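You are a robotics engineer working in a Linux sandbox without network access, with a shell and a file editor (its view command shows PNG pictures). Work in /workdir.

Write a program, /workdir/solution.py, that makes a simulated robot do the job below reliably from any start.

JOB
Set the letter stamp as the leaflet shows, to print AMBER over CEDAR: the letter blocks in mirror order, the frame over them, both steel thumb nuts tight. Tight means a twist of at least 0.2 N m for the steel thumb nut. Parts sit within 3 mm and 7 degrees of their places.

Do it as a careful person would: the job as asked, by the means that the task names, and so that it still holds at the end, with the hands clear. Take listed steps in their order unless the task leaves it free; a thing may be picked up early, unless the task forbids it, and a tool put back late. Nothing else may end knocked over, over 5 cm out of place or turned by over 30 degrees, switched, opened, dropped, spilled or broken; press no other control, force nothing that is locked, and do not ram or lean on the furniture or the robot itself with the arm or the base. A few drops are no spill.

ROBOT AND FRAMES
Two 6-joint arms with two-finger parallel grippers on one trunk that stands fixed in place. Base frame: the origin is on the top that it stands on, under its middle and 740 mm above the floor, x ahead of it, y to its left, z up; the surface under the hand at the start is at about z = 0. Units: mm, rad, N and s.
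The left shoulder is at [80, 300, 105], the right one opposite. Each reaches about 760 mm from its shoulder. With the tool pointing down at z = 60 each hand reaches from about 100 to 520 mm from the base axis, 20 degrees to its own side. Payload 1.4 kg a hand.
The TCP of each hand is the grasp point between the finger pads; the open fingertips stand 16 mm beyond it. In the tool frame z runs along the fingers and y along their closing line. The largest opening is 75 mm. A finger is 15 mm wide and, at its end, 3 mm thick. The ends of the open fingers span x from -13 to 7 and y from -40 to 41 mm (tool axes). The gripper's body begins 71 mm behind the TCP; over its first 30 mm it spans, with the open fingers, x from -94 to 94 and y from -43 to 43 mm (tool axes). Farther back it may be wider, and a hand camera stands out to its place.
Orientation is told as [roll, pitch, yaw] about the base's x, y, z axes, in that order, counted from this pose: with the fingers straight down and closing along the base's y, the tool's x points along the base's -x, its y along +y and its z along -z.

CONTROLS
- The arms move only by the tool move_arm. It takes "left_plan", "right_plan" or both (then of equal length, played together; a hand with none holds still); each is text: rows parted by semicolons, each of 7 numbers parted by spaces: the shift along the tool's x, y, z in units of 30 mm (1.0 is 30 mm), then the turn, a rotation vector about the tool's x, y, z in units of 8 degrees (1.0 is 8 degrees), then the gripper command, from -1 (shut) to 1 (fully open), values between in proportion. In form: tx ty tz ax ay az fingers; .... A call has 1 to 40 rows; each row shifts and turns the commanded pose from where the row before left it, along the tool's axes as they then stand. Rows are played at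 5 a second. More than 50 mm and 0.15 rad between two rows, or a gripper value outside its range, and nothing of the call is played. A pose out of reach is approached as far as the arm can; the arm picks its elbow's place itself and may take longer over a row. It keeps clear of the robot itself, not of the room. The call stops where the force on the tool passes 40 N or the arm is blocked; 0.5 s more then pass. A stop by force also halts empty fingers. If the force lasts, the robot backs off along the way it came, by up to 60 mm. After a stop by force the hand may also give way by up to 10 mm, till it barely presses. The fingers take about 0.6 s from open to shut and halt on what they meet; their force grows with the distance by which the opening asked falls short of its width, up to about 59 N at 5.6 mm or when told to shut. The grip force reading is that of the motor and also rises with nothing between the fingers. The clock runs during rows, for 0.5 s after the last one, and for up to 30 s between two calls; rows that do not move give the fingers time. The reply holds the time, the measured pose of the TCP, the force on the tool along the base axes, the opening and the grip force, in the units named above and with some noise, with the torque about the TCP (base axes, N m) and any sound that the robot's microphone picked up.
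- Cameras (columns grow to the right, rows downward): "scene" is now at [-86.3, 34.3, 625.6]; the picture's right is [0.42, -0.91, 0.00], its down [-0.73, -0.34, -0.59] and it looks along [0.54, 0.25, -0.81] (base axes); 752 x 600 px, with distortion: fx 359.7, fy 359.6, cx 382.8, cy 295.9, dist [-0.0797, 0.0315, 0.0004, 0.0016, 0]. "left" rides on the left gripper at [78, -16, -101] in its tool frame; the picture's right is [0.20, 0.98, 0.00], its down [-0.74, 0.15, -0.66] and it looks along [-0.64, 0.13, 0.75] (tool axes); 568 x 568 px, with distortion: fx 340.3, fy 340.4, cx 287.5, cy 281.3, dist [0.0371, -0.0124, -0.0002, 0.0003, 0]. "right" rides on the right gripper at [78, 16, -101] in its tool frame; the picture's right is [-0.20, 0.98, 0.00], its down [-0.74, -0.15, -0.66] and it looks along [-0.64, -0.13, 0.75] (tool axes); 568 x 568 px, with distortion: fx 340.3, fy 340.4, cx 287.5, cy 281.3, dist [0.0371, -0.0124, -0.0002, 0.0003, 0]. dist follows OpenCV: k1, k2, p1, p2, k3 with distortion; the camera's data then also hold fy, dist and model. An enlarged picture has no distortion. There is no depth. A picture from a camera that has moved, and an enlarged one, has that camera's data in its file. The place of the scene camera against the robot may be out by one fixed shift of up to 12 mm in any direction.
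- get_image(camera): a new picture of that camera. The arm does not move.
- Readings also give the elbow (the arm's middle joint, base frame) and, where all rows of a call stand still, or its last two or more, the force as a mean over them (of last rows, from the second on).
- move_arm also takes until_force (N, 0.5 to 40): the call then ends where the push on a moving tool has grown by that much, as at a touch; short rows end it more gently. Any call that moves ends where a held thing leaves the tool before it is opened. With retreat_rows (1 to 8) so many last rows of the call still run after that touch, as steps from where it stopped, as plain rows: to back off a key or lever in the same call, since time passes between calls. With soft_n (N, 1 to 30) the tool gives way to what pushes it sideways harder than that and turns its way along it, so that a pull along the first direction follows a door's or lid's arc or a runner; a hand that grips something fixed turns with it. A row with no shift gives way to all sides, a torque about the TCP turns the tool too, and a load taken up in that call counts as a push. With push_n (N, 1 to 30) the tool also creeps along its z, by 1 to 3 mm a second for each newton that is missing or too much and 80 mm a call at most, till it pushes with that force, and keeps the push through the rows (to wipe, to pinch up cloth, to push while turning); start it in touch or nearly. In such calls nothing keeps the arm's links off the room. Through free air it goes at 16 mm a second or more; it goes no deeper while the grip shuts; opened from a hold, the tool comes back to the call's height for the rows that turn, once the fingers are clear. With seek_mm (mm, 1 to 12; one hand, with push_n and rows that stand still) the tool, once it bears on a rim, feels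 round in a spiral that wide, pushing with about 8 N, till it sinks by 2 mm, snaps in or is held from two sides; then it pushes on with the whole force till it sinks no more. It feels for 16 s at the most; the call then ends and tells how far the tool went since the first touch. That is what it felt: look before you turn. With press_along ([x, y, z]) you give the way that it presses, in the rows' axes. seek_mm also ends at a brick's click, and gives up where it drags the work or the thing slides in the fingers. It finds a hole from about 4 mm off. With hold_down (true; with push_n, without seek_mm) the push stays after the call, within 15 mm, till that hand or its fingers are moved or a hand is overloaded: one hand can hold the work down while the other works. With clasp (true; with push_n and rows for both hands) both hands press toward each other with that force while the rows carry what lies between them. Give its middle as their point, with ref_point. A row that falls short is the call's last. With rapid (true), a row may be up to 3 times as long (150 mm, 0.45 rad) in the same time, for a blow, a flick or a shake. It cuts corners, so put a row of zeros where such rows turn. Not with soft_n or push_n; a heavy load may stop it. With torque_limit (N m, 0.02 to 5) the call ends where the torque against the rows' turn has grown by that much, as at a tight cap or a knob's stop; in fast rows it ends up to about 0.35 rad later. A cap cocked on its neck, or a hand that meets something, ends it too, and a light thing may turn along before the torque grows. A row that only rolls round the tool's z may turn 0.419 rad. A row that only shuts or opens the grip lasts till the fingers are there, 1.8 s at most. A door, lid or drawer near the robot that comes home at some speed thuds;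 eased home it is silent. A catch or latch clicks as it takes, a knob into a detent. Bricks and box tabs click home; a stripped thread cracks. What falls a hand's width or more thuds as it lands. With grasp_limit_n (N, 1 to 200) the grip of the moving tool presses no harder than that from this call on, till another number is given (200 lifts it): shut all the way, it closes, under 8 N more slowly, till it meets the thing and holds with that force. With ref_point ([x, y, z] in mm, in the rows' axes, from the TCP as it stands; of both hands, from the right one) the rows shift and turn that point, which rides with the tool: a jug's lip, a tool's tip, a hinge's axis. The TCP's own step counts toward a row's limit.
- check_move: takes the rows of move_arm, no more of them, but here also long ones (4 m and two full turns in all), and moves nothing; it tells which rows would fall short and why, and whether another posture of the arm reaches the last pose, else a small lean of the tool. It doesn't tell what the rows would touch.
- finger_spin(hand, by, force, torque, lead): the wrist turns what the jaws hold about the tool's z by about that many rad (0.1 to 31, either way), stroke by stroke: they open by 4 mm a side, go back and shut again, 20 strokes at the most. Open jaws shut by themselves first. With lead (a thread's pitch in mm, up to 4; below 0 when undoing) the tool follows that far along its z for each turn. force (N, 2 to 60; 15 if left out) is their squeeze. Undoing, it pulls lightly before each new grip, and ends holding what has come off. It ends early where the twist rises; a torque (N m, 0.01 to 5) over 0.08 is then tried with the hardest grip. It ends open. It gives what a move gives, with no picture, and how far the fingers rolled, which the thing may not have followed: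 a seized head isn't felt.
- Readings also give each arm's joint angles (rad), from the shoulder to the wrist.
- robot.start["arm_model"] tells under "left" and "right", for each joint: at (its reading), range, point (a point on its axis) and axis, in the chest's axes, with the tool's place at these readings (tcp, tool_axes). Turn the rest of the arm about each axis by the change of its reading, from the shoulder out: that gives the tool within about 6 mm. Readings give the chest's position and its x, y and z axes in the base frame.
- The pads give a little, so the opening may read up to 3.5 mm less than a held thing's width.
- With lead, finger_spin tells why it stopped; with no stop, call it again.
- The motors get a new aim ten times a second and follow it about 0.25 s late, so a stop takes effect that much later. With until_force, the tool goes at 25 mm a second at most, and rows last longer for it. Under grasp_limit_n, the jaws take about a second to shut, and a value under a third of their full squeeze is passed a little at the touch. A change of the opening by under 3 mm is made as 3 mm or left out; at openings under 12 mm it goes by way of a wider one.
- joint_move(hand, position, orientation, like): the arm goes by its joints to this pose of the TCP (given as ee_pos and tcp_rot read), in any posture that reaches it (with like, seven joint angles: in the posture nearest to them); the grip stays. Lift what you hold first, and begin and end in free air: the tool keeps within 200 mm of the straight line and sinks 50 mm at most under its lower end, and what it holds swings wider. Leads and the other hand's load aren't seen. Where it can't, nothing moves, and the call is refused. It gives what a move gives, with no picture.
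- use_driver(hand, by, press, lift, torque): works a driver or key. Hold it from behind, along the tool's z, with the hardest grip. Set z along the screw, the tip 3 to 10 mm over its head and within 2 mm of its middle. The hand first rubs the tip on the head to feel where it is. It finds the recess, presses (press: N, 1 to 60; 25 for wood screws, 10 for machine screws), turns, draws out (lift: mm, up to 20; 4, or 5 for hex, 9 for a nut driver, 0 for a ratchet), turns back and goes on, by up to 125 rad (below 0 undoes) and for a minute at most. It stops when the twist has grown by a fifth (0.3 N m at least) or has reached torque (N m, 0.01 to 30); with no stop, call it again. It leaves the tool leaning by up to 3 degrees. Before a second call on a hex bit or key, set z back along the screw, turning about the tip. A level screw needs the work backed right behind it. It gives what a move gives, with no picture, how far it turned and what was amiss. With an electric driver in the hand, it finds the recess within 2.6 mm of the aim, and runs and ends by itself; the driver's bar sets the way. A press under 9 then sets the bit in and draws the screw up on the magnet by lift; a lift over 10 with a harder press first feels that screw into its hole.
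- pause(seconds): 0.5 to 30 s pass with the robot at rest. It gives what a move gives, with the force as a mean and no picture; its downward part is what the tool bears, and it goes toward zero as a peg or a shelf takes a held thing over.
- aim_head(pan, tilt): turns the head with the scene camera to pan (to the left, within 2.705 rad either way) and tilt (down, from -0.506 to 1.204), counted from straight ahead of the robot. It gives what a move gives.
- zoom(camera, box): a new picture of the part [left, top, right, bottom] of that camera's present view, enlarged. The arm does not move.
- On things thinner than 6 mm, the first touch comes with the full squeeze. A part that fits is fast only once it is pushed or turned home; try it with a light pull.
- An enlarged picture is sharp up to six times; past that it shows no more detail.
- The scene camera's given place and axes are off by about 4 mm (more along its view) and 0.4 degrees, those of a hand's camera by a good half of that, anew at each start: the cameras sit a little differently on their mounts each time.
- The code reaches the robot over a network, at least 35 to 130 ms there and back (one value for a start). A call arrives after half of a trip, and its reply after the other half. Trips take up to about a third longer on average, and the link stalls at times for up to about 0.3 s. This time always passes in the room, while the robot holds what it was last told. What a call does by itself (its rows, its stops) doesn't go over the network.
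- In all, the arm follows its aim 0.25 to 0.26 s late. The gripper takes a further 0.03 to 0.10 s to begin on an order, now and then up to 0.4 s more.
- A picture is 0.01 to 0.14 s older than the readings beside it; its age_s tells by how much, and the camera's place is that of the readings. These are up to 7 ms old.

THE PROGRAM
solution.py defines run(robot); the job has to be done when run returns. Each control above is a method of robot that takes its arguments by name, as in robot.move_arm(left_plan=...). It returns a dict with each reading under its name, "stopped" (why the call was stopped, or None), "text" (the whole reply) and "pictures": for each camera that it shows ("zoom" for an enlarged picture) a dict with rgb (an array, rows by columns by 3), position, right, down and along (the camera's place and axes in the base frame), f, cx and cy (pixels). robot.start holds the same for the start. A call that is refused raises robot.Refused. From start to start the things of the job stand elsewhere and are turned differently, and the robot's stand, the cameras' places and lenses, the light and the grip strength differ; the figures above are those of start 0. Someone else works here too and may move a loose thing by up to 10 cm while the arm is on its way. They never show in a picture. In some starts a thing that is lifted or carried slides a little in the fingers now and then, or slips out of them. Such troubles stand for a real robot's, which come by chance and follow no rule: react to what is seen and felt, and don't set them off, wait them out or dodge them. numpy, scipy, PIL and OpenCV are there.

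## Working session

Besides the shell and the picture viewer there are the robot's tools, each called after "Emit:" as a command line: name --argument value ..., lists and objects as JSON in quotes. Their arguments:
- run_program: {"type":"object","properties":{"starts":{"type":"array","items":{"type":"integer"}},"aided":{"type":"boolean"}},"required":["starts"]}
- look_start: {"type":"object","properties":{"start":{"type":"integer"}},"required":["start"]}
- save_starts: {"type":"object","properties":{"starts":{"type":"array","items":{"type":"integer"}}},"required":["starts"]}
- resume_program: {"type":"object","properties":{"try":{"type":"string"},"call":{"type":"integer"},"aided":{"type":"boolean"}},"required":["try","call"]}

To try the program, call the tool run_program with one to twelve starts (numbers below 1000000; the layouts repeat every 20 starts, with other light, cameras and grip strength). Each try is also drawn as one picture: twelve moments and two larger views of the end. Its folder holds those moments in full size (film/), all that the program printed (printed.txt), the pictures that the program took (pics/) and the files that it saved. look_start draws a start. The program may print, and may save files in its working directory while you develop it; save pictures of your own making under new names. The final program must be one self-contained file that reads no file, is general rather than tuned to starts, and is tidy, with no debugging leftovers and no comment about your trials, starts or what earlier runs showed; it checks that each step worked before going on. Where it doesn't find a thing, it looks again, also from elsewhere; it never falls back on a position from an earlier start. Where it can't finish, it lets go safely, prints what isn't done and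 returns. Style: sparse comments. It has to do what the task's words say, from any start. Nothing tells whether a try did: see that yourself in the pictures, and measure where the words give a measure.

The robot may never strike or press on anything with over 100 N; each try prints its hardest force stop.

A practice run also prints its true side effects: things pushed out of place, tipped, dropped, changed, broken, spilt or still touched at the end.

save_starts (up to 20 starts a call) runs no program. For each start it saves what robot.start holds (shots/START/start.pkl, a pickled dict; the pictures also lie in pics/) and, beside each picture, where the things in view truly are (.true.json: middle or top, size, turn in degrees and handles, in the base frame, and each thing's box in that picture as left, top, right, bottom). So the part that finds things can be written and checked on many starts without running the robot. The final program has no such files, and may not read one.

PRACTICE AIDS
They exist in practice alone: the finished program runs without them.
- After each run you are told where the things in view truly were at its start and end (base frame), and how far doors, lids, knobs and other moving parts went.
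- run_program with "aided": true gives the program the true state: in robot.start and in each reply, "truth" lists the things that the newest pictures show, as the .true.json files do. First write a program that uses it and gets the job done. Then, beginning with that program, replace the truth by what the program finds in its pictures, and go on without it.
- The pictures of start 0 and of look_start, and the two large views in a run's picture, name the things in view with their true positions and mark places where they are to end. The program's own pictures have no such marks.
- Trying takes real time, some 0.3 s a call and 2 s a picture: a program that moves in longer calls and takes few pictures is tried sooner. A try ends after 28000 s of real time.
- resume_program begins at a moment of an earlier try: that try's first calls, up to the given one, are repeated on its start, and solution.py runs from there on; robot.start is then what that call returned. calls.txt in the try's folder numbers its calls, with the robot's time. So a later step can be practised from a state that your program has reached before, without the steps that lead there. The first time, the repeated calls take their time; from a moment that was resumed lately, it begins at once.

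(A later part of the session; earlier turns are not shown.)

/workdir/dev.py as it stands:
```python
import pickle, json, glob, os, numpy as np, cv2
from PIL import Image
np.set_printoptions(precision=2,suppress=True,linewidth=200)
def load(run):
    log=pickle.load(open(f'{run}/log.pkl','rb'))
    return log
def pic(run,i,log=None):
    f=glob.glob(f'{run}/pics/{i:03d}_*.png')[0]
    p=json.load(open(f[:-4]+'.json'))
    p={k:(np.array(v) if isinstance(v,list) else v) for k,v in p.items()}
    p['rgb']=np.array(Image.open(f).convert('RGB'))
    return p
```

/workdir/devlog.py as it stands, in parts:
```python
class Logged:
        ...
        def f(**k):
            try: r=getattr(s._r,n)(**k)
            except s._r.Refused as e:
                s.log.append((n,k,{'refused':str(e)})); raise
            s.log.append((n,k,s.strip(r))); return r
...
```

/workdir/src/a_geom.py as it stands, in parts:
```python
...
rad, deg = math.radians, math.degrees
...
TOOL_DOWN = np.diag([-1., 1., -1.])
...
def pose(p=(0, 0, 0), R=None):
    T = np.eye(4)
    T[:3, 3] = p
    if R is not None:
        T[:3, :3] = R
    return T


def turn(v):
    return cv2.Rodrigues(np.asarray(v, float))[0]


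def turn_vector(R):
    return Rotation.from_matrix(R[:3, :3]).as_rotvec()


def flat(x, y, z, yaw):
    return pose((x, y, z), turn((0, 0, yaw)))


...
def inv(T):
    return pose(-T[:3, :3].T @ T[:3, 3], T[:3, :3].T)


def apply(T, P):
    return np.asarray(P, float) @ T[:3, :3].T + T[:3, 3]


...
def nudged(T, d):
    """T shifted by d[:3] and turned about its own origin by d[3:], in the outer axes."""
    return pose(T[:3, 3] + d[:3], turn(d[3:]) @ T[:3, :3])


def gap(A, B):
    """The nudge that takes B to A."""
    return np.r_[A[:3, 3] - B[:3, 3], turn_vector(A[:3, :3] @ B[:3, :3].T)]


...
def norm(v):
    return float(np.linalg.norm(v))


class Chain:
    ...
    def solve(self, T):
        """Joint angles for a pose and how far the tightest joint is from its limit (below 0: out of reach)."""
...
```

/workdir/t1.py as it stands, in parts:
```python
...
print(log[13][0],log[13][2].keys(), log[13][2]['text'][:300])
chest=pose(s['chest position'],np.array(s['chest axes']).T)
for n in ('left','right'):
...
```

```bash
cd /workdir; cat > src/b_vision.py <<'E'


# ---------------------------------------------------------------- pictures and edge fitting

class View:
    """One picture with its camera."""

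    def __init__(self, pic):
        axes = np.array([pic['right'], pic['down'], pic['along']], float).T
        self.T = pose(pic['position'], Rotation.from_matrix(axes).as_matrix())
        self.f = np.array([pic['f'], pic.get('fy', pic['f'])])
        self.c = np.array([pic['cx'], pic['cy']])
        self.dist = np.array(pic['dist'], float) if pic.get('dist') is not None else np.zeros(5)
        self.rgb = cv2.GaussianBlur(np.asarray(pic['rgb'], np.float32)[..., :3], (0, 0), .7)
        self.tone = np.log(self.rgb + 25)
        self.h, self.w = self.rgb.shape[:2]
        self.free = np.ones((self.h, self.w), np.uint8)

    def local(self, P):
        return (np.asarray(P, float) - self.T[:3, 3]) @ self.T[:3, :3]

    def pixels(self, C):
        z = np.maximum(C[..., 2], 1.)
        x, y = np.clip(C[..., 0] / z, -1.8, 1.8), np.clip(C[..., 1] / z, -1.8, 1.8)
        k1, k2, p1, p2, _ = self.dist
        r2 = x * x + y * y
        s = 1 + (k1 + k2 * np.minimum(r2, 2.)) * np.minimum(r2, 2.)
        return np.stack([x * s + 2 * p1 * x * y + p2 * (r2 + 2 * x * x),
                         y * s + p1 * (r2 + 2 * y * y) + 2 * p2 * x * y], -1) * self.f + self.c

    def project(self, P):
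        return self.pixels(self.local(P))

    def on_level(self, uv, z):
        """Where the rays through pixels meet the level z."""
        K = np.array([[self.f[0], 0, self.c[0]], [0, self.f[1], self.c[1]], [0, 0, 1]])
        xy = cv2.undistortPoints(np.asarray(uv, float).reshape(-1, 1, 2), K, self.dist)[:, 0]
        d = np.c_[xy, np.ones(len(xy))] @ self.T[:3, :3].T
        return self.T[:3, 3] + d * ((z - self.T[2, 3]) / np.minimum(d[:, 2], -1e-3))[:, None]

    def sample(self, image, uv):
        uv = np.asarray(uv, np.float32)
        grid = uv.reshape(-1, 2)
        n = len(grid)
        grid = np.resize(grid, (n // 512 + 1, 512, 2))
        out = cv2.remap(image, grid, None, cv2.INTER_LINEAR, borderMode=cv2.BORDER_REPLICATE)
        return out.reshape((-1,) + image.shape[2:])[:n].reshape(uv.shape[:-1] + image.shape[2:])

    def shows(self, uv, margin=2):
        u, v = np.rint(uv[..., 0]).astype(int), np.rint(uv[..., 1]).astype(int)
        inside = (u >= margin) & (u < self.w - margin) & (v >= margin) & (v < self.h - margin)
        return inside & (self.free[np.clip(v, 0, self.h - 1), np.clip(u, 0, self.w - 1)] > 0)

    def cover(self, P, grow=2):
        """Leaves out the part of the picture that the hull of the points P fills."""
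        hull = cv2.convexHull(np.rint(self.project(P)).astype(np.int32))
        cv2.fillConvexPoly(self.free, hull, 0)
        cv2.polylines(self.free, [hull], True, 0, max(1, int(2 * grow)))


def box_corners(lo, hi):
    return np.array([[x, y, z] for x in (lo[0], hi[0]) for y in (lo[1], hi[1]) for z in (lo[2], hi[2])], float)


def loop(points):
    return [(points[i - 1], points[i]) for i in range(len(points))]


def rectangle(x, y, half_x, half_y, z):
    return loop([(x - half_x, y - half_y, z), (x + half_x, y - half_y, z),
                 (x + half_x, y + half_y, z), (x - half_x, y + half_y, z)])


def circle(x, y, r, z, n=16):
    r *= 1 / math.cos(math.pi / n)
    return loop([(x + r * math.cos(a), y + r * math.sin(a), z) for a in np.arange(n) * 2 * math.pi / n])


def uprights(half_x, half_y, z0, z1):
    return [((x, y, z0), (x, y, z1)) for x in (-half_x, half_x) for y in (-half_y, half_y)]


def hidden(P, eye, boxes):
    """Which of the points P the boxes hide from the eye."""
    d = eye - P
    d = np.where(np.abs(d) < 1e-9, 1e-9, d)
    out = np.zeros(len(P), bool)
    for lo, hi in boxes:
        a, b = (np.array(lo) + .05 - P) / d, (np.array(hi) - .05 - P) / d
        near, far = np.minimum(a, b).max(1), np.maximum(a, b).min(1)
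        out |= (far > np.maximum(near, 0)) & (near < 1)
    return out


class Shape:
    """A part as straight edges, upright cylinders (x, y, r, z0, z1) and the boxes that hide things."""

    def __init__(self, edges, boxes, posts=(), rims=()):
        self.edges, self.boxes, self.posts, self.rims = np.array(edges, float), boxes, posts, rims

    def outline(self, eye):
        edges = [self.edges.reshape(-1, 2, 3)]
        for x, y, r, z0, z1 in self.posts:
            toward = math.atan2(eye[1] - y, eye[0] - x)
            spread = math.acos(min(1., r / max(r, math.hypot(eye[0] - x, eye[1] - y))))
            arc = [(x + r * math.cos(a), y + r * math.sin(a)) for a in toward + np.linspace(-spread, spread, 9)]
            edges.append([((*p, z0), (*p, z1)) for p in (arc[0], arc[-1])])
            if (x, y) in self.rims:
                edges.append([((*a, z0), (*b, z0)) for a, b in zip(arc, arc[1:])])
        return np.concatenate(edges)

    def marks(self, view, T, others=(), spacing=12):
        """Short visible pieces of the edges: their middles and half-lengths, in the part's axes."""
        eye = apply(inv(T), view.T[:3, 3])
        edges = self.outline(eye)
        ends = view.project(apply(T, edges))
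        length = np.linalg.norm(ends[:, 1] - ends[:, 0], axis=1)
        count = np.clip(np.rint(length / spacing), 1, 60).astype(int) * (length > 3)
        which = np.repeat(np.arange(len(edges)), count)
        step = (edges[which, 1] - edges[which, 0]) / count[which, None]
        P = edges[which, 0] + step * (np.arange(len(which)) - np.repeat(np.cumsum(count) - count, count) + .5)[:, None]
        W = apply(T, P)
        keep = ~hidden(P, eye, self.boxes) & view.shows(view.project(W), 4) & (view.local(W)[:, 2] > 20)
        for shape, U in others:
            back = inv(U)
            keep &= ~hidden(apply(back, W), apply(back, view.T[:3, 3]), shape.boxes)
        return P[keep], step[keep] * .4


def edge_profiles(view, W, half, reach):
    """Edge strength across each piece, and how its place across changes with a shift of the piece."""
    uv = view.project(W)
    along = view.project(W + half) - uv
    across = along[:, ::-1] * [1, -1] / np.maximum(np.linalg.norm(along, axis=1, keepdims=True), 1e-6)
    step = .5 if reach <= 8 else 1.
    offsets = np.arange(-reach - step, reach + step + .01, step)
    grid = (uv[:, None, None] + across[:, None, None] * offsets[None, :, None, None]
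            + along[:, None, None] * np.linspace(-1, 1, 5)[None, None, :, None])
    line = view.sample(view.tone, grid).mean(2)
    strength = np.linalg.norm(line[:, 2:] - line[:, :-2], axis=2) / (2 * step)
    strength *= view.shows(grid[:, 1:-1, 2])
    slope = np.stack([((view.project(W + e) - uv) * across).sum(1) for e in np.eye(3) * .1], 1) * 10
    return offsets[1:-1], strength, slope


def edge_peaks(offsets, strength):
    """The few strongest edges on each profile: places and weights."""
    a, b, c = strength[:, :-2], strength[:, 1:-1], strength[:, 2:]
    height = np.where((b > a) & (b >= c) & (a > 0) & (c > 0), b, 0)
    place = offsets[1:-1] + (offsets[1] - offsets[0]) * .5 * (a - c) / np.minimum(a - 2 * b + c, -1e-9)
    best = np.argsort(-height, axis=1)[:, :6]
    height, place = np.take_along_axis(height, best, 1), np.take_along_axis(place, best, 1)
    weight = height ** 2 / (height ** 2 + .03 ** 2) * np.sqrt(height / (height[:, :1] + 1e-9))
    return np.where(height > 0, place, 0), weight


class Fit:
    def __init__(self, T, support, count, information):
        self.T, self.support, self.count, self.information = T, support, count, information


def fit_edges(shape, T, views, spread, reach, others=(), prior=None, spacing=12):
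    """Moves a part from the pose T till its edges lie on those in the pictures.

    spread: how far the pose may lie from the prior, per axis (mm and rad); reach: the first search width in mm.
    """
    prior = T if prior is None else prior
    stiffness = np.diag(1 / np.asarray(spread, float) ** 2)
    support, count, H = 0., 0, np.zeros((6, 6))
    for width in (reach, reach * .55, reach * .3, reach * .15, 0):
        rows, places, weights, widths = [], [], [], []
        for view in views:
            P, half = shape.marks(view, T, others, spacing)
            if len(P) < 3:
                continue
            W = apply(T, P)
            pixels = max(3., min(60., width * view.f[0] / np.median(view.local(W)[:, 2])))
            offsets, strength, slope = edge_profiles(view, W, half @ T[:3, :3].T, math.ceil(pixels) + 1)
            place, weight = edge_peaks(offsets, strength)
            rows.append(np.c_[slope, np.cross(W - T[:3, 3], slope)])
            places.append(place)
            weights.append(weight)
            widths.append(np.full(len(P), pixels))
        if not rows:
            return Fit(T, 0., 0, H)
        J, place, weight, widths = (np.concatenate(a) for a in (rows, places, weights, widths))
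        start, d = gap(T, prior), np.zeros(6)
        for scale in (.55, .5, .45, .4, .35, .3, .3, .3):
            sigma = widths * scale
            miss = place - (J @ d)[:, None]
            vote = weight * np.exp(-.5 * (miss / sigma[:, None]) ** 2)
            total = vote.sum(1)
            trust = total / (total + .15) / sigma ** 2 / 4
            H = (J * trust[:, None]).T @ J
            pull = J.T @ (trust * (vote * miss).sum(1) / (total + 1e-9))
            d += np.linalg.solve(H + stiffness, pull - stiffness @ (start + d))
        T = nudged(T, d)
        support, count = float(np.minimum(vote.max(1) * 2, 1).mean()), len(J)
    return Fit(T, support, count, H)
E
cat >> dev.py <<'E'
def draw(view,items,scale=1,col=(0,255,0)):
    im=np.clip(view.rgb,0,255).astype(np.uint8)
    im=cv2.resize(im,None,fx=scale,fy=scale,interpolation=cv2.INTER_CUBIC)
    for it in items:
        shape,T=it[:2]
        P,h=shape.marks(view,T,it[2] if len(it)>2 else ())
        R=T[:3,:3];t=T[:3,3]
        a=view.project((P-h*.5)@R.T+t); b=view.project((P+h*.5)@R.T+t)
        for p,q in zip(a,b):
            cv2.line(im,tuple(np.rint(((p+.5)*scale-.5)*16).astype(int)),tuple(np.rint(((q+.5)*scale-.5)*16).astype(int)),col,1,cv2.LINE_AA,4)
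    return im
def sheet(ims,out,cols=3,labels=None):
    w=max(i.shape[1] for i in ims);h=max(i.shape[0] for i in ims)
    W=np.zeros((h*((len(ims)+cols-1)//cols),w*cols,3),np.uint8)
    for k,i in enumerate(ims):
        i=np.ascontiguousarray(i if i.ndim==3 else np.dstack([i]*3))
        if labels is not None: cv2.putText(i,str(labels[k]),(3,14),0,.5,(255,0,0),1)
        W[h*(k//cols):h*(k//cols)+i.shape[0],w*(k%cols):w*(k%cols)+i.shape[1]]=i
    Image.fromarray(W).save(out)
E
cat > t2.py <<'E'
exec(open('src/a_geom.py').read()+open('src/b_vision.py').read())
from dev import *
def holder(h=16,px=7,py=10.5,pitch=16,row=16,sx=62,sr=3,st=41,L=82,Wd=36,dep=8):
    e=rectangle(0,0,L,Wd,h)+rectangle(0,0,L,Wd,0)+uprights(L,Wd,0,h)
    for y in (-row,row):
        for i in range(5): e+=rectangle((i-2)*pitch,y,px,py,h)
    for x in (-sx,sx): e+=circle(x,0,sr,st,8)
    return Shape(e,[((-L,-Wd,0),(L,Wd,h))],posts=[(x,0,sr,h,st) for x in (-sx,sx)])
if __name__=='__main__':
    ims=[]
    for run,H in (('runs/005_start13',(259,16,88)),('runs/005_start16',(255,16,-94)),('runs/005_start14',(203,-4,-36))):
        v=View(pic(run,3))
        S=holder()
        F=fit_edges(S,flat(H[0],H[1],0,rad(H[2])),[v],[10,10,3,.003,.003,.03],8)
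        print(F.T[:3,3],np.degrees(turn_vector(F.T)),F.support,F.count)
        ims.append(draw(v,[(S,F.T)],1.3))
    sheet(ims,'/tmp/a.png',2)
E
python3 t2.py
```

```text
[267.13  14.66  -2.21] [-0.17 -0.12 88.6 ] 0.6281173422744727 385
[248.99  13.57   7.45] [  0.     0.09 -94.75] 0.6889447957991129 378
[199.24   0.31   3.77] [ -0.06   0.19 -35.32] 0.6725725316406472 424
```

View /tmp/a.png

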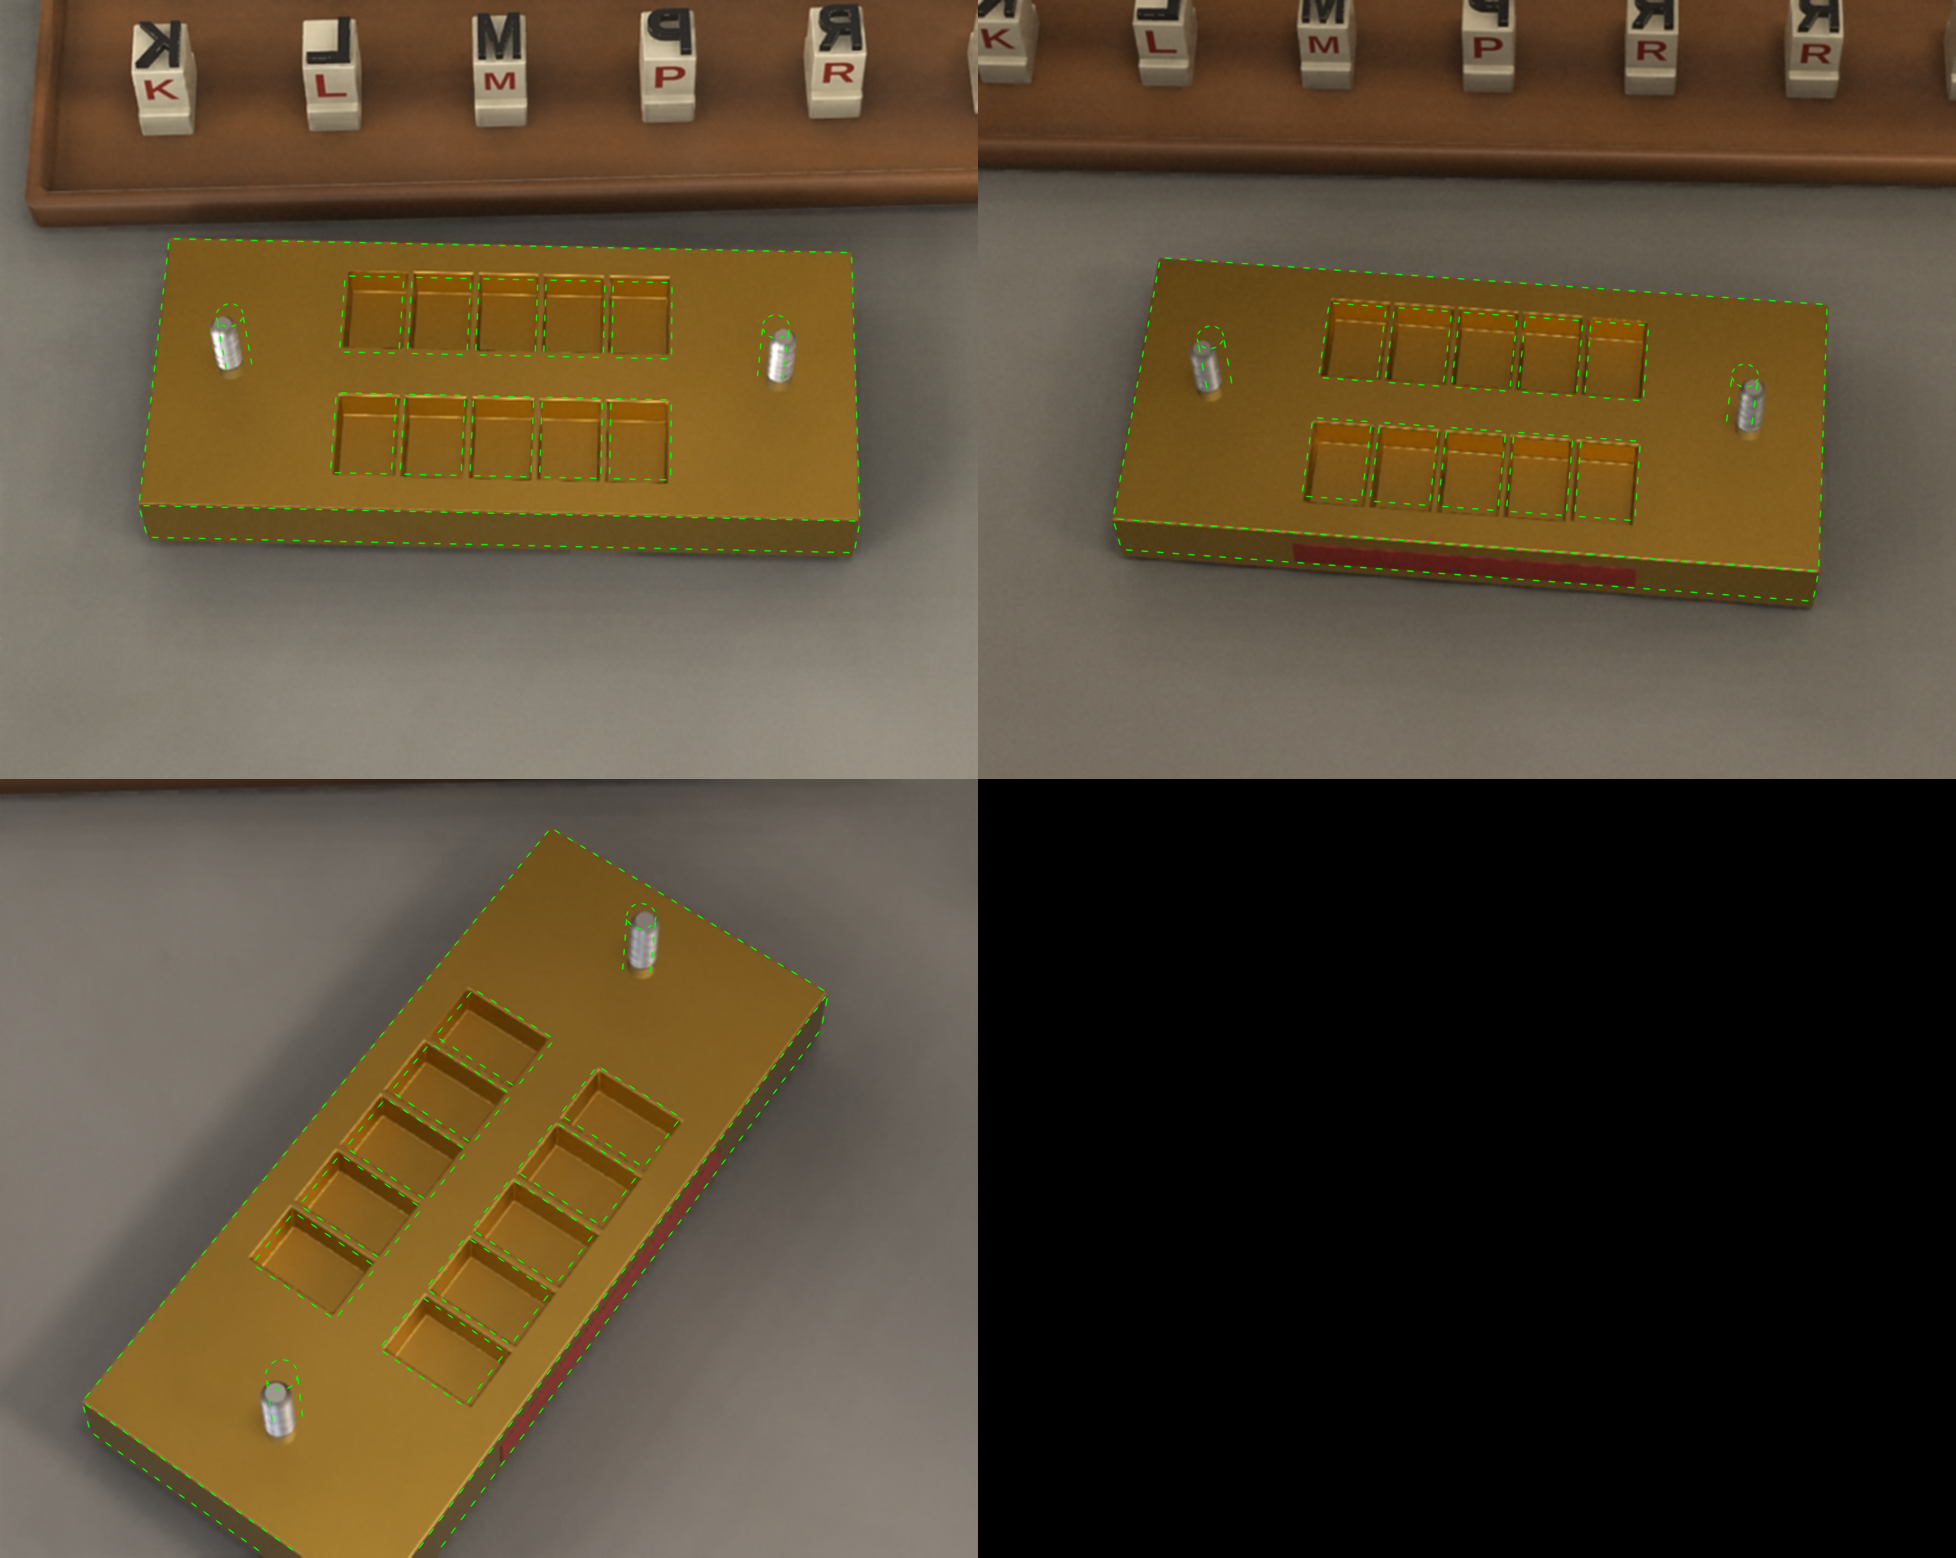

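```bash
cd /workdir; cat >> src/b_vision.py <<'E'


def edge_maps(view, slack):
    """For eight directions: how much of an edge lies within some pixels, above the local average."""
    tone = cv2.GaussianBlur(view.tone, (0, 0), .8)
    gx, gy = (cv2.Sobel(tone, cv2.CV_32F, *o, scale=1 / 8) for o in ((1, 0), (0, 1)))
    xx, xy, yy = (gx * gx).sum(2), (gx * gy).sum(2), (gy * gy).sum(2)
    clear = cv2.erode(view.free, np.ones((3, 3), np.uint8))
    disc = cv2.getStructuringElement(cv2.MORPH_ELLIPSE, (2 * slack + 1,) * 2)
    maps = []
    for a in np.arange(8) * math.pi / 8:
        c, s = math.cos(a), math.sin(a)
        power = xx * c * c + 2 * xy * c * s + yy * s * s
        edge = power / (power + .025 ** 2) * (power / (xx + yy + 1e-12)) ** 4 * clear
        edge = cv2.blur(cv2.dilate(edge, disc), (slack + 1, slack + 1))
        maps.append((edge - .7 * cv2.blur(edge, (41, 41))) * view.free)
    return maps


def search_edges(shape, T, view, span, yaws=(0,), lifts=(0,), others=(), slack=3, keep=4):
    """The likeliest poses of a part within span mm of T, best first."""
    maps, found = edge_maps(view, slack), []
    depth = view.local(T[:3, 3])[2]
    n = int(min(220, span * view.f[0] / depth))
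    maps = [cv2.copyMakeBorder(m, n, n, n, n, cv2.BORDER_CONSTANT, value=0) for m in maps]
    for yaw in yaws:
        for lift in lifts:
            U = nudged(T, np.array([0, 0, lift, 0, 0, yaw]))
            P, half = shape.marks(view, U, others, 9)
            if len(P) < 8:
                continue
            uv = view.project(apply(U, P))
            along = view.project(apply(U, P + half)) - uv
            kind = np.rint(np.arctan2(along[:, 0], -along[:, 1]) / (math.pi / 8)).astype(int) % 8
            score = np.zeros((2 * n + 1, 2 * n + 1), np.float32)
            for (u, v), k in zip(np.rint(uv).astype(int), kind):
                score += maps[k][v:v + 2 * n + 1, u:u + 2 * n + 1]
            middle = uv.mean(0)
            for _ in range(2):
                _, best, _, (u, v) = cv2.minMaxLoc(score)
                cv2.circle(score, (u, v), 4 * slack, -1e3, -1)
                a, b = (np.r_[(m - view.c) / view.f, 1] for m in (middle, middle + (u - n, v - n)))
                R = turn(view.T[:3, :3] @ np.cross(a, b) / norm(a) / norm(b))
                eye = view.T[:3, 3]
                found.append((best / len(P), pose(eye + R @ (U[:3, 3] - eye), R @ U[:3, :3])))
    found.sort(key=lambda f: -f[0])
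    return [U for _, U in found[:keep]]
E
cat > dimfit.py <<'E'
def dimfit(make,par,free,obs,widths=(8,5,3,2,2),pose_spread=(20,20,20,.2,.2,.2),others=None):
    """obs: list of [views, T]; joint fit of the free dims"""
    par=dict(par)
    for width in widths:
        S=make(**par); nP=len(free); blocks=[]
        for oi,(views,T) in enumerate(obs):
            Js=[];Ks=[];pl=[];wt=[]
            for v in views:
                eye=apply(inv(T),v.T[:3,3])
                E=S.outline(eye); Ed=[make(**{**par,k:par[k]+.01}).outline(eye) for k in free]
                ends=v.project(apply(T,E)); ln=np.linalg.norm(ends[:,1]-ends[:,0],axis=1)
                cnt=np.clip(np.rint(ln/10),1,60).astype(int)*(ln>3); wh=np.repeat(np.arange(len(E)),cnt)
                t=((np.arange(len(wh))-np.repeat(np.cumsum(cnt)-cnt,cnt)+.5)/cnt[wh])[:,None]
                pts=lambda E:E[wh,0]*(1-t)+E[wh,1]*t
                P=pts(E); half=(E[wh,1]-E[wh,0])/cnt[wh,None]*.4; W=apply(T,P)
                keep=~hidden(P,eye,S.boxes)&v.shows(v.project(W),4)
                if keep.sum()<3: continue
                o,s,sl=edge_profiles(v,W[keep],half[keep]@T[:3,:3].T,width+1)
                p,w=edge_peaks(o,s)
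                Js.append(np.c_[sl,np.cross(W[keep]-T[:3,3],sl)])
                Ks.append(np.stack([(((pts(e)-P)[keep]*100)@T[:3,:3].T*sl).sum(1) for e in Ed],1)); pl.append(p); wt.append(w)
            blocks.append([np.concatenate(a) for a in (Js,Ks,pl,wt)])
        N=nP+6*len(obs); d=np.zeros(N)
        for sc in (.55,.5,.45,.4,.35,.3,.3,.3):
            H=np.diag(np.r_[np.full(nP,1/9.),np.tile(1/np.array(pose_spread)**2,len(obs))]); g=-H@d; sup=[]
            for i,(J,K,p,w) in enumerate(blocks):
                idx=np.r_[np.arange(nP),nP+6*i+np.arange(6)]; A=np.c_[K,J]
                miss=p-(A@d[idx])[:,None]; sg=max(width*sc,.7)
                vote=w*np.exp(-.5*(miss/sg)**2); tot=vote.sum(1); tr=tot/(tot+.15)/sg**2
                H[np.ix_(idx,idx)]+=(A*tr[:,None]).T@A; g[idx]+=A.T@(tr*(vote*miss).sum(1)/(tot+1e-9)); sup.append(np.minimum(vote.max(1)*2,1).mean())
            d+=np.linalg.solve(H,g)
        for k,x in zip(free,d): par[k]+=x
        for i in range(len(obs)): obs[i][1]=nudged(obs[i][1],d[nP+6*i:nP+6*i+6])
        print(width,{k:round(float(par[k]),2) for k in free},np.mean(sup).round(3))
    return par
E
cat > t3.py <<'E'
exec(open('src/a_geom.py').read()+open('src/b_vision.py').read()+open('dimfit.py').read())
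from dev import *
import time
def holder(h=19,px=7,py=10.5,pitch=16,row=16.5,sx=63,sr=3,st=41,L=82,Wd=36,dep=7):
    e=rectangle(0,0,L,Wd,h)+rectangle(0,0,L,Wd,0)+uprights(L,Wd,0,h)
    for y in (-row,row):
        for i in range(5): e+=rectangle((i-2)*pitch,y,px,py,h)
    for x in (-sx,sx): e+=circle(x,0,sr,st,8)
    return Shape(e,[((-L,-Wd,0),(L,Wd,h))],posts=[(x,0,sr,h,st) for x in (-sx,sx)])
def darkmask(v):
    m=((v.rgb.max(2)<95)&(v.rgb.max(2)-v.rgb.min(2)<14)).astype(np.uint8)
    v.free=1-cv2.dilate(cv2.morphologyEx(m,cv2.MORPH_OPEN,np.ones((5,5),np.uint8)),np.ones((5,5),np.uint8))
    return v
if __name__=='__main__':
    ims=[];obs=[];meta=[]
    S=holder()
    for run,H in (('runs/005_start13',(259,16,88.4)),('runs/005_start16',(255,16,-94)),('runs/005_start14',(203,-4,-36))):
        log=load(run); T0=flat(H[0],H[1],0,rad(H[2]))
        for n in ('left','right'):
            idx=[i for i,l in enumerate(log) if l[0]=='get_image' and l[1]['camera']==n][:6]
            for i in idx:
                v=darkmask(View(pic(run,i))); z=darkmask(View(pic(run,i+1)))
                t=time.time()
                c=search_edges(S,T0,v,30,yaws=np.radians([-4,0,4]),lifts=(-8,0,8))
                F=max((fit_edges(S,U,[v],[15,15,15,.1,.1,.1],6) for U in c),key=lambda f:f.support)
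                F=fit_edges(S,F.T,[v,z],[15,15,15,.1,.1,.1],2)
                r=log[i-1][2]; M=pose(r[n+'_ee_pos'],Rotation.from_euler('xyz',r[n+'_tcp_rot']).as_matrix()@TOOL_DOWN)
                true=T0@inv(F.T)@M; g=gap(true,M)
                print(run[-2:],n,i,g[:3],np.degrees(g[3:]),round(F.support,2),F.count,round(time.time()-t,2))
                if run[-2:]=='16': ims.append(draw(v,[(S,F.T)],.8))
                obs.append([[v,z],F.T]); meta.append((run,n,i))
    sheet(ims,'/tmp/a.png',4)
    par=dict(h=19,px=7,py=10.5,pitch=16,row=16.5,sx=63,sr=3,st=41,L=82,Wd=36)
    par=dimfit(holder,par,['h','px','py','pitch','row','sx','sr','st','Wd'],obs)
    pickle.dump((meta,[o[1] for o in obs]),open('/tmp/hobs.pkl','wb'))
E
python3 t3.py
```

```text
Traceback (most recent call last):
  File "/workdir/t3.py", line 22, in <module>
    v=darkmask(View(pic(run,i))); z=darkmask(View(pic(run,i+1)))
                    ~~~^^^^^^^
  File "/workdir/dev.py", line 8, in pic
    f=glob.glob(f'{run}/pics/{i:03d}_*.png')[0]
      ~~~~~~~~~~~~~~~~~~~~~~~~~~~~~~~~~~~~~~^^^
IndexError: list index out of range
```

View /tmp/a.png

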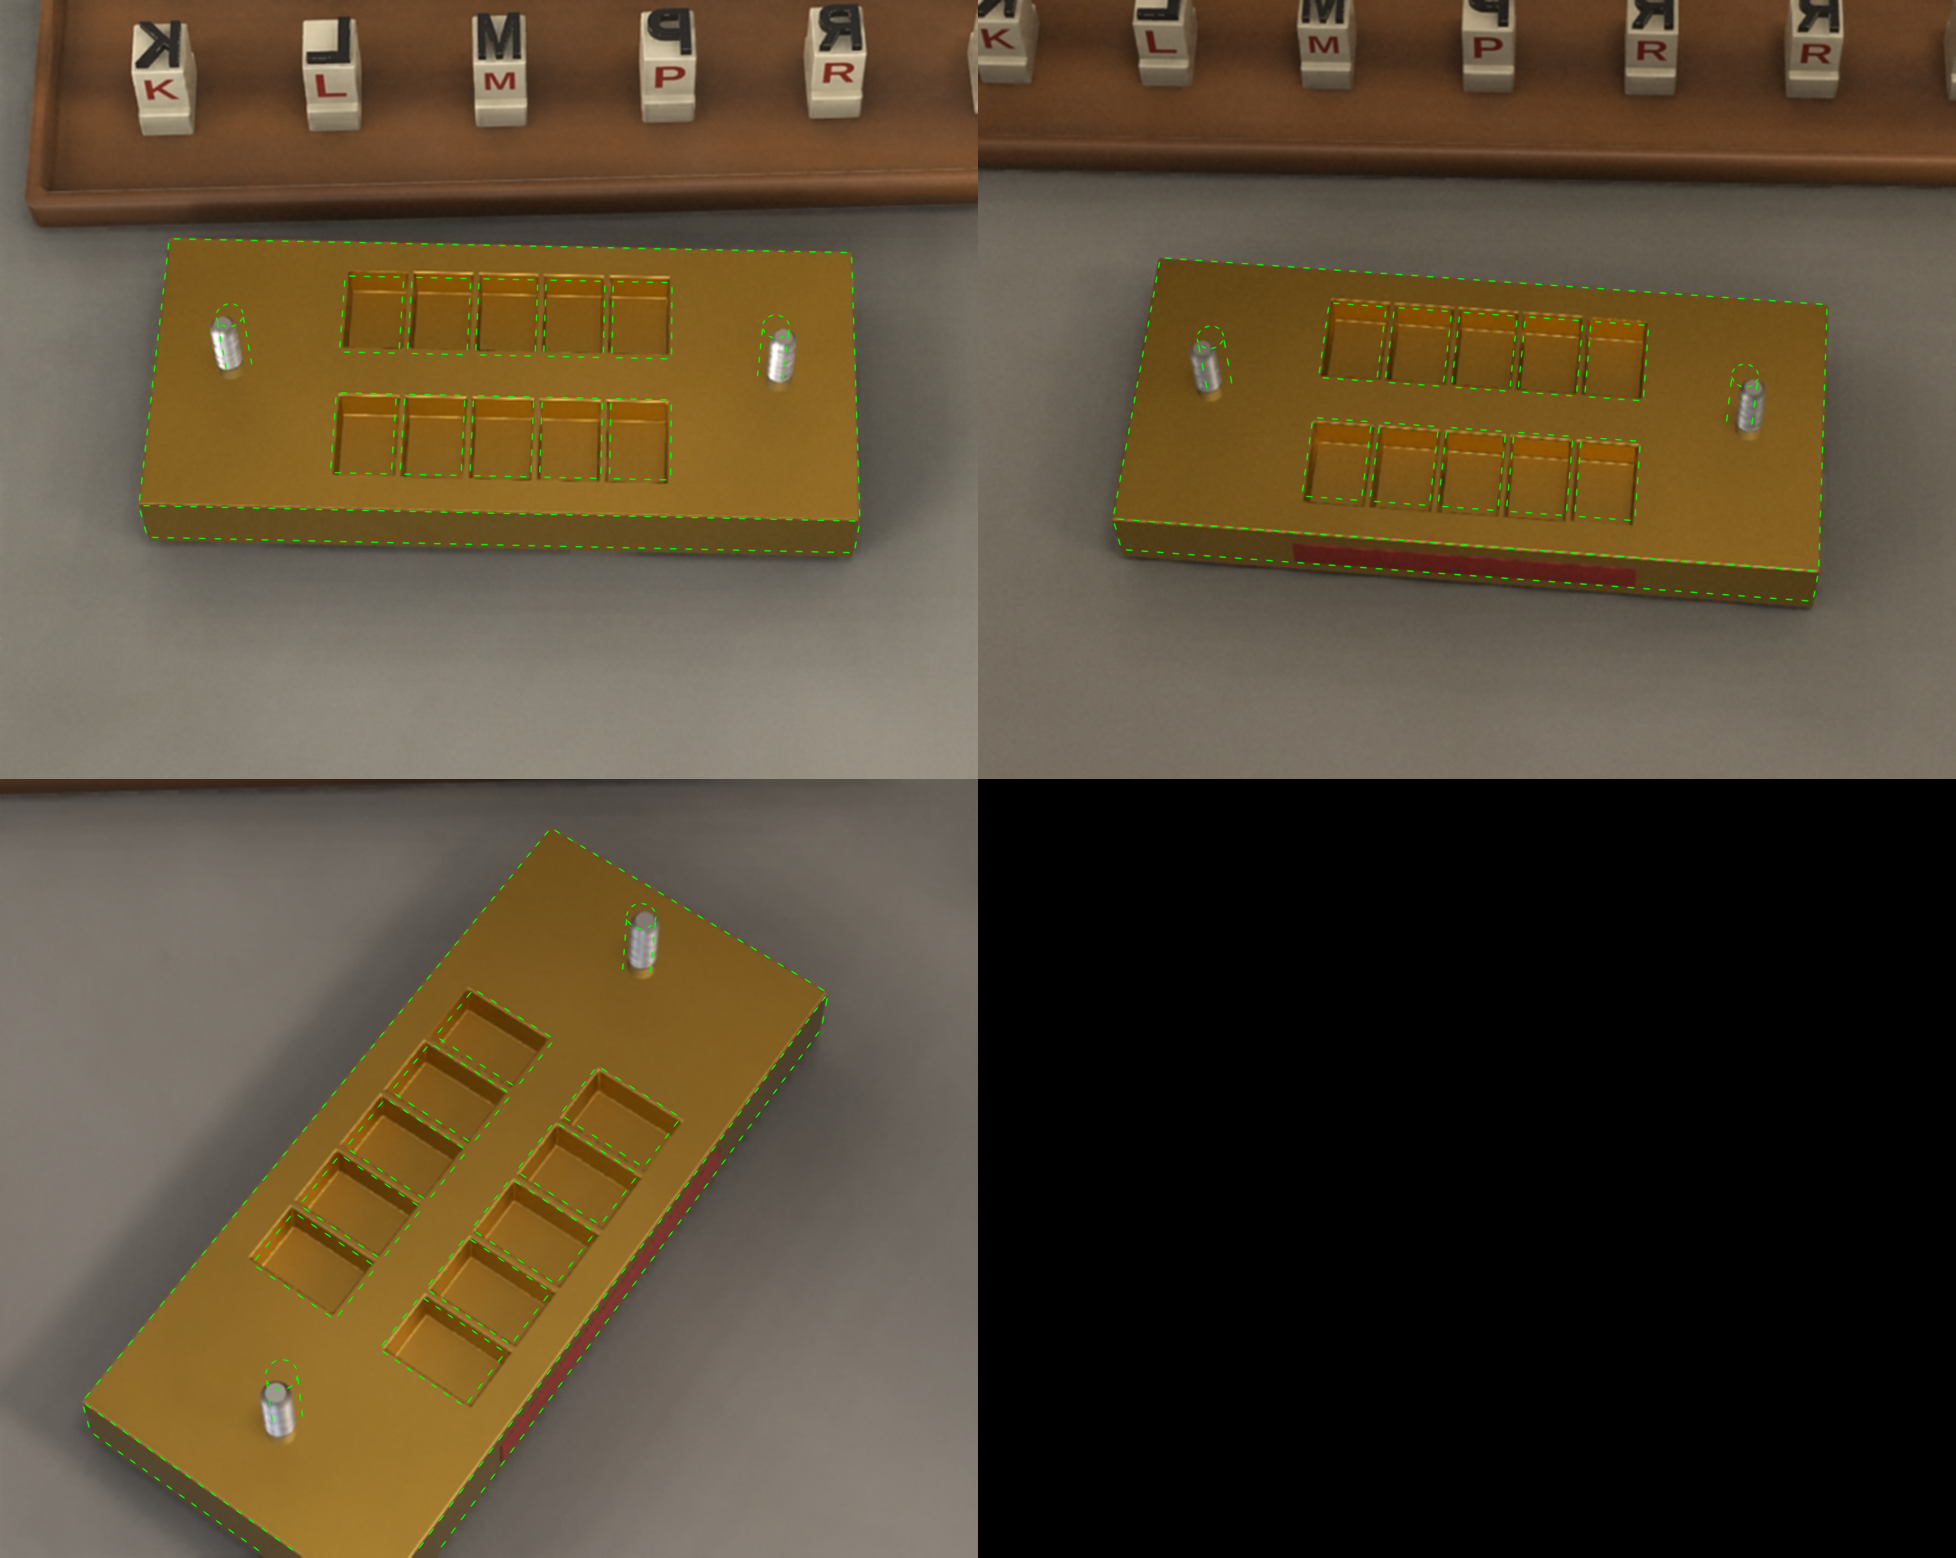

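```bash
cd /workdir; cat >> dev.py <<'E'
_maps={}
def pic(run,i):
    if run not in _maps:
        log=load(run)
        files=[f for f in sorted(glob.glob(f'{run}/pics/*.png'),key=lambda f:int(os.path.basename(f).split('_')[0])) if not os.path.basename(f).startswith('000')]
        idx=[i for i,l in enumerate(log) if i and l[2].get('pictures')]
        assert len(idx)==len(files),(len(idx),len(files))
        _maps[run]=(dict(zip(idx,files)),log)
    m,log=_maps[run]
    p=dict(list(log[i][2]['pictures'].values())[0])
    p['rgb']=np.array(Image.open(m[i]).convert('RGB'))
    return p
E
python3 t3.py
```

```text
13 left 11 [  3.25 -11.5   -2.37] [ 2.03 -3.75  2.03] 0.76 573 0.26
13 left 15 [  3.96 -13.83  -1.96] [ 1.65 -1.57  2.49] 0.72 598 0.27
13 left 19 [ -0.17 -11.75  -1.18] [-2.18 -2.56  1.63] 0.74 644 0.27
13 left 23 [ -3.15 -10.88  -1.95] [-3.83 -3.03  1.97] 0.77 533 0.23
13 left 27 [-7.28 -8.83 -0.18] [-3.88 -5.43  2.85] 0.7 545 0.18
13 left 31 [-10.9  -10.56  -0.06] [-1.85 -6.34  2.14] 0.68 514 0.17
13 right 68 [ 9.37 -0.3  -3.1 ] [-0.71  4.29  2.  ] 0.62 563 0.18
13 right 72 [ 15.54 -15.32  -3.42] [-5.36 14.11  1.83] 0.76 628 0.19
13 right 76 [  9.77 -18.62  -2.3 ] [-5.5   3.06  1.68] 0.71 543 0.18
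13 right 80 [ 11.24 -21.52 -10.38] [-1.21  3.11  1.85] 0.82 422 0.17
13 right 84 [ 6.18 -7.85  0.17] [-8.09 -8.26  1.45] 0.63 512 0.24
13 right 88 [ 0.53 -5.64 -4.97] [-5.57 -5.8   1.4 ] 0.68 544 0.17
16 left 11 [ 2.27  1.19 -5.9 ] [2.36 2.3  0.9 ] 0.78 597 0.21
16 left 15 [ 2.51  1.1  -4.96] [1.61 2.56 0.79] 0.72 626 0.26
16 left 19 [ 1.06  3.42 -6.08] [-1.15  2.51  0.11] 0.75 588 0.2
16 left 23 [-1.14  3.47 -8.82] [-1.16  1.44  0.49] 0.75 498 0.2
16 left 27 [-3.16  5.82 -9.08] [-1.19  0.52  0.93] 0.75 474 0.23
16 left 31 [-4.26  6.05 -9.33] [-0.87  0.15  1.01] 0.73 502 0.18
16 right 68 [ 2.35 -3.8  -1.72] [-4.19 -0.85 -1.69] 0.75 645 0.2
16 right 72 [ 4.17 -6.3  -1.17] [-2.29 -0.5  -1.77] 0.76 676 0.23
16 right 76 [ 5.46 -7.44 -0.09] [-0.57 -0.92 -1.48] 0.76 610 0.2
16 right 80 [ 5.37 -6.58  0.23] [-0.67 -1.78 -1.6 ] 0.73 553 0.2
16 right 84 [ 5.01 -6.32  0.27] [-0.12 -2.46 -2.03] 0.78 515 0.24
16 right 88 [-0.26 -3.9   2.86] [-2.   -5.27 -1.89] 0.78 614 0.2
14 left 11 [-7.49 -2.6  -0.01] [-5.26  0.1  -1.14] 0.77 532 0.26
14 left 15 [-5.36 -2.59 -3.08] [-4.07 -2.51 -1.29] 0.8 551 0.21
14 left 19 [-4.55 -5.44 -4.55] [-3.32 -2.26 -1.15] 0.77 510 0.19
14 left 23 [-5.82 -8.64 -5.05] [-2.71 -2.78 -0.65] 0.76 549 0.22
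14 left 27 [ -8.32 -12.27  -3.56] [ 1.4  -3.58 -0.75] 0.71 695 0.22
14 left 31 [-10.75 -13.33  -2.24] [-0.63 -2.99 -0.78] 0.74 608 0.19
14 right 68 [-2.99 -4.54 -1.94] [-2.55 -1.41  1.21] 0.68 564 0.19
14 right 72 [-0.35 -6.54 -2.45] [-4.77 -1.58 -0.11] 0.78 526 0.19
14 right 76 [ 3.72 -8.51  0.52] [-4.92  0.81  0.21] 0.75 606 0.25
14 right 80 [  9.63 -10.12  -0.73] [-2.9   2.29  0.71] 0.76 555 0.22
14 right 84 [11.18 -8.49 -2.07] [-1.49  1.28  0.15] 0.74 477 0.21
14 right 88 [12.82 -9.07 -2.76] [-1.18  1.64  0.14] 0.78 490 0.18
8 {'h': 17.93, 'px': 7.15, 'py': 10.58, 'pitch': 15.64, 'row': 16.99, 'sx': 63.29, 'sr': 2.61, 'st': 38.23, 'Wd': 35.91} 0.923
5 {'h': 17.24, 'px': 7.08, 'py': 10.58, 'pitch': 15.64, 'row': 17.02, 'sx': 63.65, 'sr': 2.49, 'st': 37.05, 'Wd': 35.96} 0.917
3 {'h': 16.73, 'px': 7.03, 'py': 10.54, 'pitch': 15.64, 'row': 17.03, 'sx': 63.59, 'sr': 2.45, 'st': 36.54, 'Wd': 35.98} 0.884
2 {'h': 16.41, 'px': 7.02, 'py': 10.52, 'pitch': 15.63, 'row': 17.03, 'sx': 63.58, 'sr': 2.45, 'st': 36.22, 'Wd': 35.99} 0.849
2 {'h': 16.38, 'px': 7.01, 'py': 10.52, 'pitch': 15.63, 'row': 17.03, 'sx': 63.59, 'sr': 2.46, 'st': 36.1, 'Wd': 36.0} 0.856
```

```bash
cd /workdir; sed -i 's/def holder(h=19,px=7,py=10.5,pitch=16,row=16.5,sx=63,sr=3,st=41/def holder(h=16,px=7,py=10.5,pitch=15.6,row=17,sx=63.6,sr=2.5,st=36/; s/par=dict(h=19,px=7,py=10.5,pitch=16,row=16.5,sx=63,sr=3,st=41/par=dict(h=16,px=7,py=10.5,pitch=15.6,row=17,sx=63.6,sr=2.5,st=36/; s/if run\[-2:\]==.16.: ims.append(draw(v,\[(S,F.T)\],.8))/if run[-2:]=="13" and i in (15,23,72,80,84,88): ims.append(draw(v,[(S,F.T)],1.1))/; s/sheet(ims,.\/tmp\/a.png.,4)/sheet(ims,"\/tmp\/a.png",3)/' t3.py; python3 t3.py
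```

```text
13 left 11 [ 2.64 -9.29 -5.17] [-0.23 -4.42  1.79] 0.91 579 0.2
13 left 15 [  2.54 -11.66  -5.97] [-0.43 -4.08  1.97] 0.85 612 0.2
13 left 19 [ -0.86 -13.69  -6.22] [-0.48 -4.16  2.04] 0.86 653 0.2
13 left 23 [-3.48  1.9  -5.4 ] [-0.63 -3.72  1.95] 0.81 507 0.18
13 left 27 [-5.63  4.16 -3.57] [-1.03 -3.96  2.01] 0.77 510 0.18
13 left 31 [ -6.42 -12.32  -3.61] [-0.93 -3.76  1.94] 0.94 505 0.19
13 right 68 [6.06 2.32 5.05] [-3.43  1.96  2.16] 0.56 587 0.26
13 right 72 [ 15.52 -16.48  -8.51] [-4.1  14.06  2.12] 0.77 629 0.27
13 right 76 [ 10.49 -17.84 -10.05] [-4.32  3.31  1.78] 0.94 499 0.26
13 right 80 [ 11.35 -19.81 -11.33] [-4.71  3.17  1.72] 0.91 421 0.24
13 right 84 [11.02 -8.23 -8.64] [-5.06 -1.31  1.29] 0.66 517 0.26
13 right 88 [ 6.91 -5.12 -9.03] [-5.76 -1.47  1.82] 0.72 540 0.26
16 left 11 [ 1.46  2.93 -9.34] [0.22 0.95 0.21] 0.93 596 0.28
16 left 15 [ 2.24  2.2  -9.64] [0.34 0.87 0.42] 0.9 642 0.31
16 left 19 [  0.39   1.79 -10.25] [0.54 0.8  0.45] 0.9 604 0.29
16 left 23 [ -1.02   2.02 -11.86] [0.94 1.42 0.29] 0.91 489 0.26
16 left 27 [ -2.57   4.22 -12.26] [0.86 0.85 0.65] 0.95 470 0.27
16 left 31 [ -2.8    3.32 -12.51] [0.99 1.   0.47] 0.93 490 0.23
16 right 68 [ 1.8  -5.51 -5.8 ] [-2.55 -1.68 -1.59] 0.94 643 0.21
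16 right 72 [ 3.32 -6.25 -4.86] [-2.33 -1.61 -1.8 ] 0.92 672 0.22
16 right 76 [ 4.7  -5.93 -3.8 ] [-1.96 -2.24 -1.81] 0.95 604 0.22
16 right 80 [ 5.41 -5.33 -3.33] [-1.8  -1.93 -1.74] 0.92 528 0.21
16 right 84 [ 5.6  -4.73 -3.36] [-1.68 -1.77 -1.8 ] 0.93 510 0.21
16 right 88 [ 4.98 -3.47 -2.92] [-1.77 -1.89 -1.79] 0.96 541 0.21
14 left 11 [-7.36 -4.1  -5.15] [-2.22 -1.   -0.98] 0.91 526 0.2
14 left 15 [-4.22 -4.26 -6.81] [-1.72 -1.61 -0.82] 0.93 559 0.22
14 left 19 [-3.38 -6.27 -7.94] [-1.9  -1.21 -0.84] 0.96 501 0.19
14 left 23 [-4.44 -9.16 -8.58] [-1.94 -1.13 -0.83] 0.93 559 0.21
14 left 27 [ -7.03 -10.91  -7.67] [-1.99 -0.96 -0.82] 0.89 691 0.23
14 left 31 [ -7.94 -11.53  -7.53] [-2.39 -0.83 -0.91] 0.95 595 0.19
14 right 68 [-1.28 -5.13 -5.92] [-2.52  0.3   0.65] 0.92 519 0.19
14 right 72 [ 1.01 -8.23 -4.91] [-2.57  0.53  0.23] 0.93 522 0.25
14 right 76 [  4.04 -10.09  -4.29] [-2.44  0.26  0.43] 0.89 616 0.27
14 right 80 [ 7.55 -9.92 -4.57] [-2.36 -0.32  0.25] 0.9 567 0.28
14 right 84 [ 9.91 -7.63 -4.53] [-2.6  -0.39  0.28] 0.92 482 0.26
14 right 88 [10.07 -6.67 -4.76] [-2.78 -0.27  0.27] 0.93 489 0.18
8 {'h': 17.02, 'px': 7.2, 'py': 10.61, 'pitch': 15.56, 'row': 17.05, 'sx': 64.02, 'sr': 2.61, 'st': 36.63, 'Wd': 36.0} 0.924
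5 {'h': 17.01, 'px': 7.09, 'py': 10.6, 'pitch': 15.63, 'row': 17.03, 'sx': 64.21, 'sr': 2.85, 'st': 36.2, 'Wd': 35.98} 0.918
3 {'h': 16.68, 'px': 7.03, 'py': 10.55, 'pitch': 15.63, 'row': 17.03, 'sx': 64.19, 'sr': 3.0, 'st': 35.55, 'Wd': 35.98} 0.884
2 {'h': 16.39, 'px': 7.01, 'py': 10.53, 'pitch': 15.63, 'row': 17.03, 'sx': 64.19, 'sr': 3.02, 'st': 35.12, 'Wd': 35.99} 0.852
2 {'h': 16.35, 'px': 7.01, 'py': 10.53, 'pitch': 15.63, 'row': 17.04, 'sx': 64.19, 'sr': 3.03, 'st': 35.0, 'Wd': 35.99} 0.854
```

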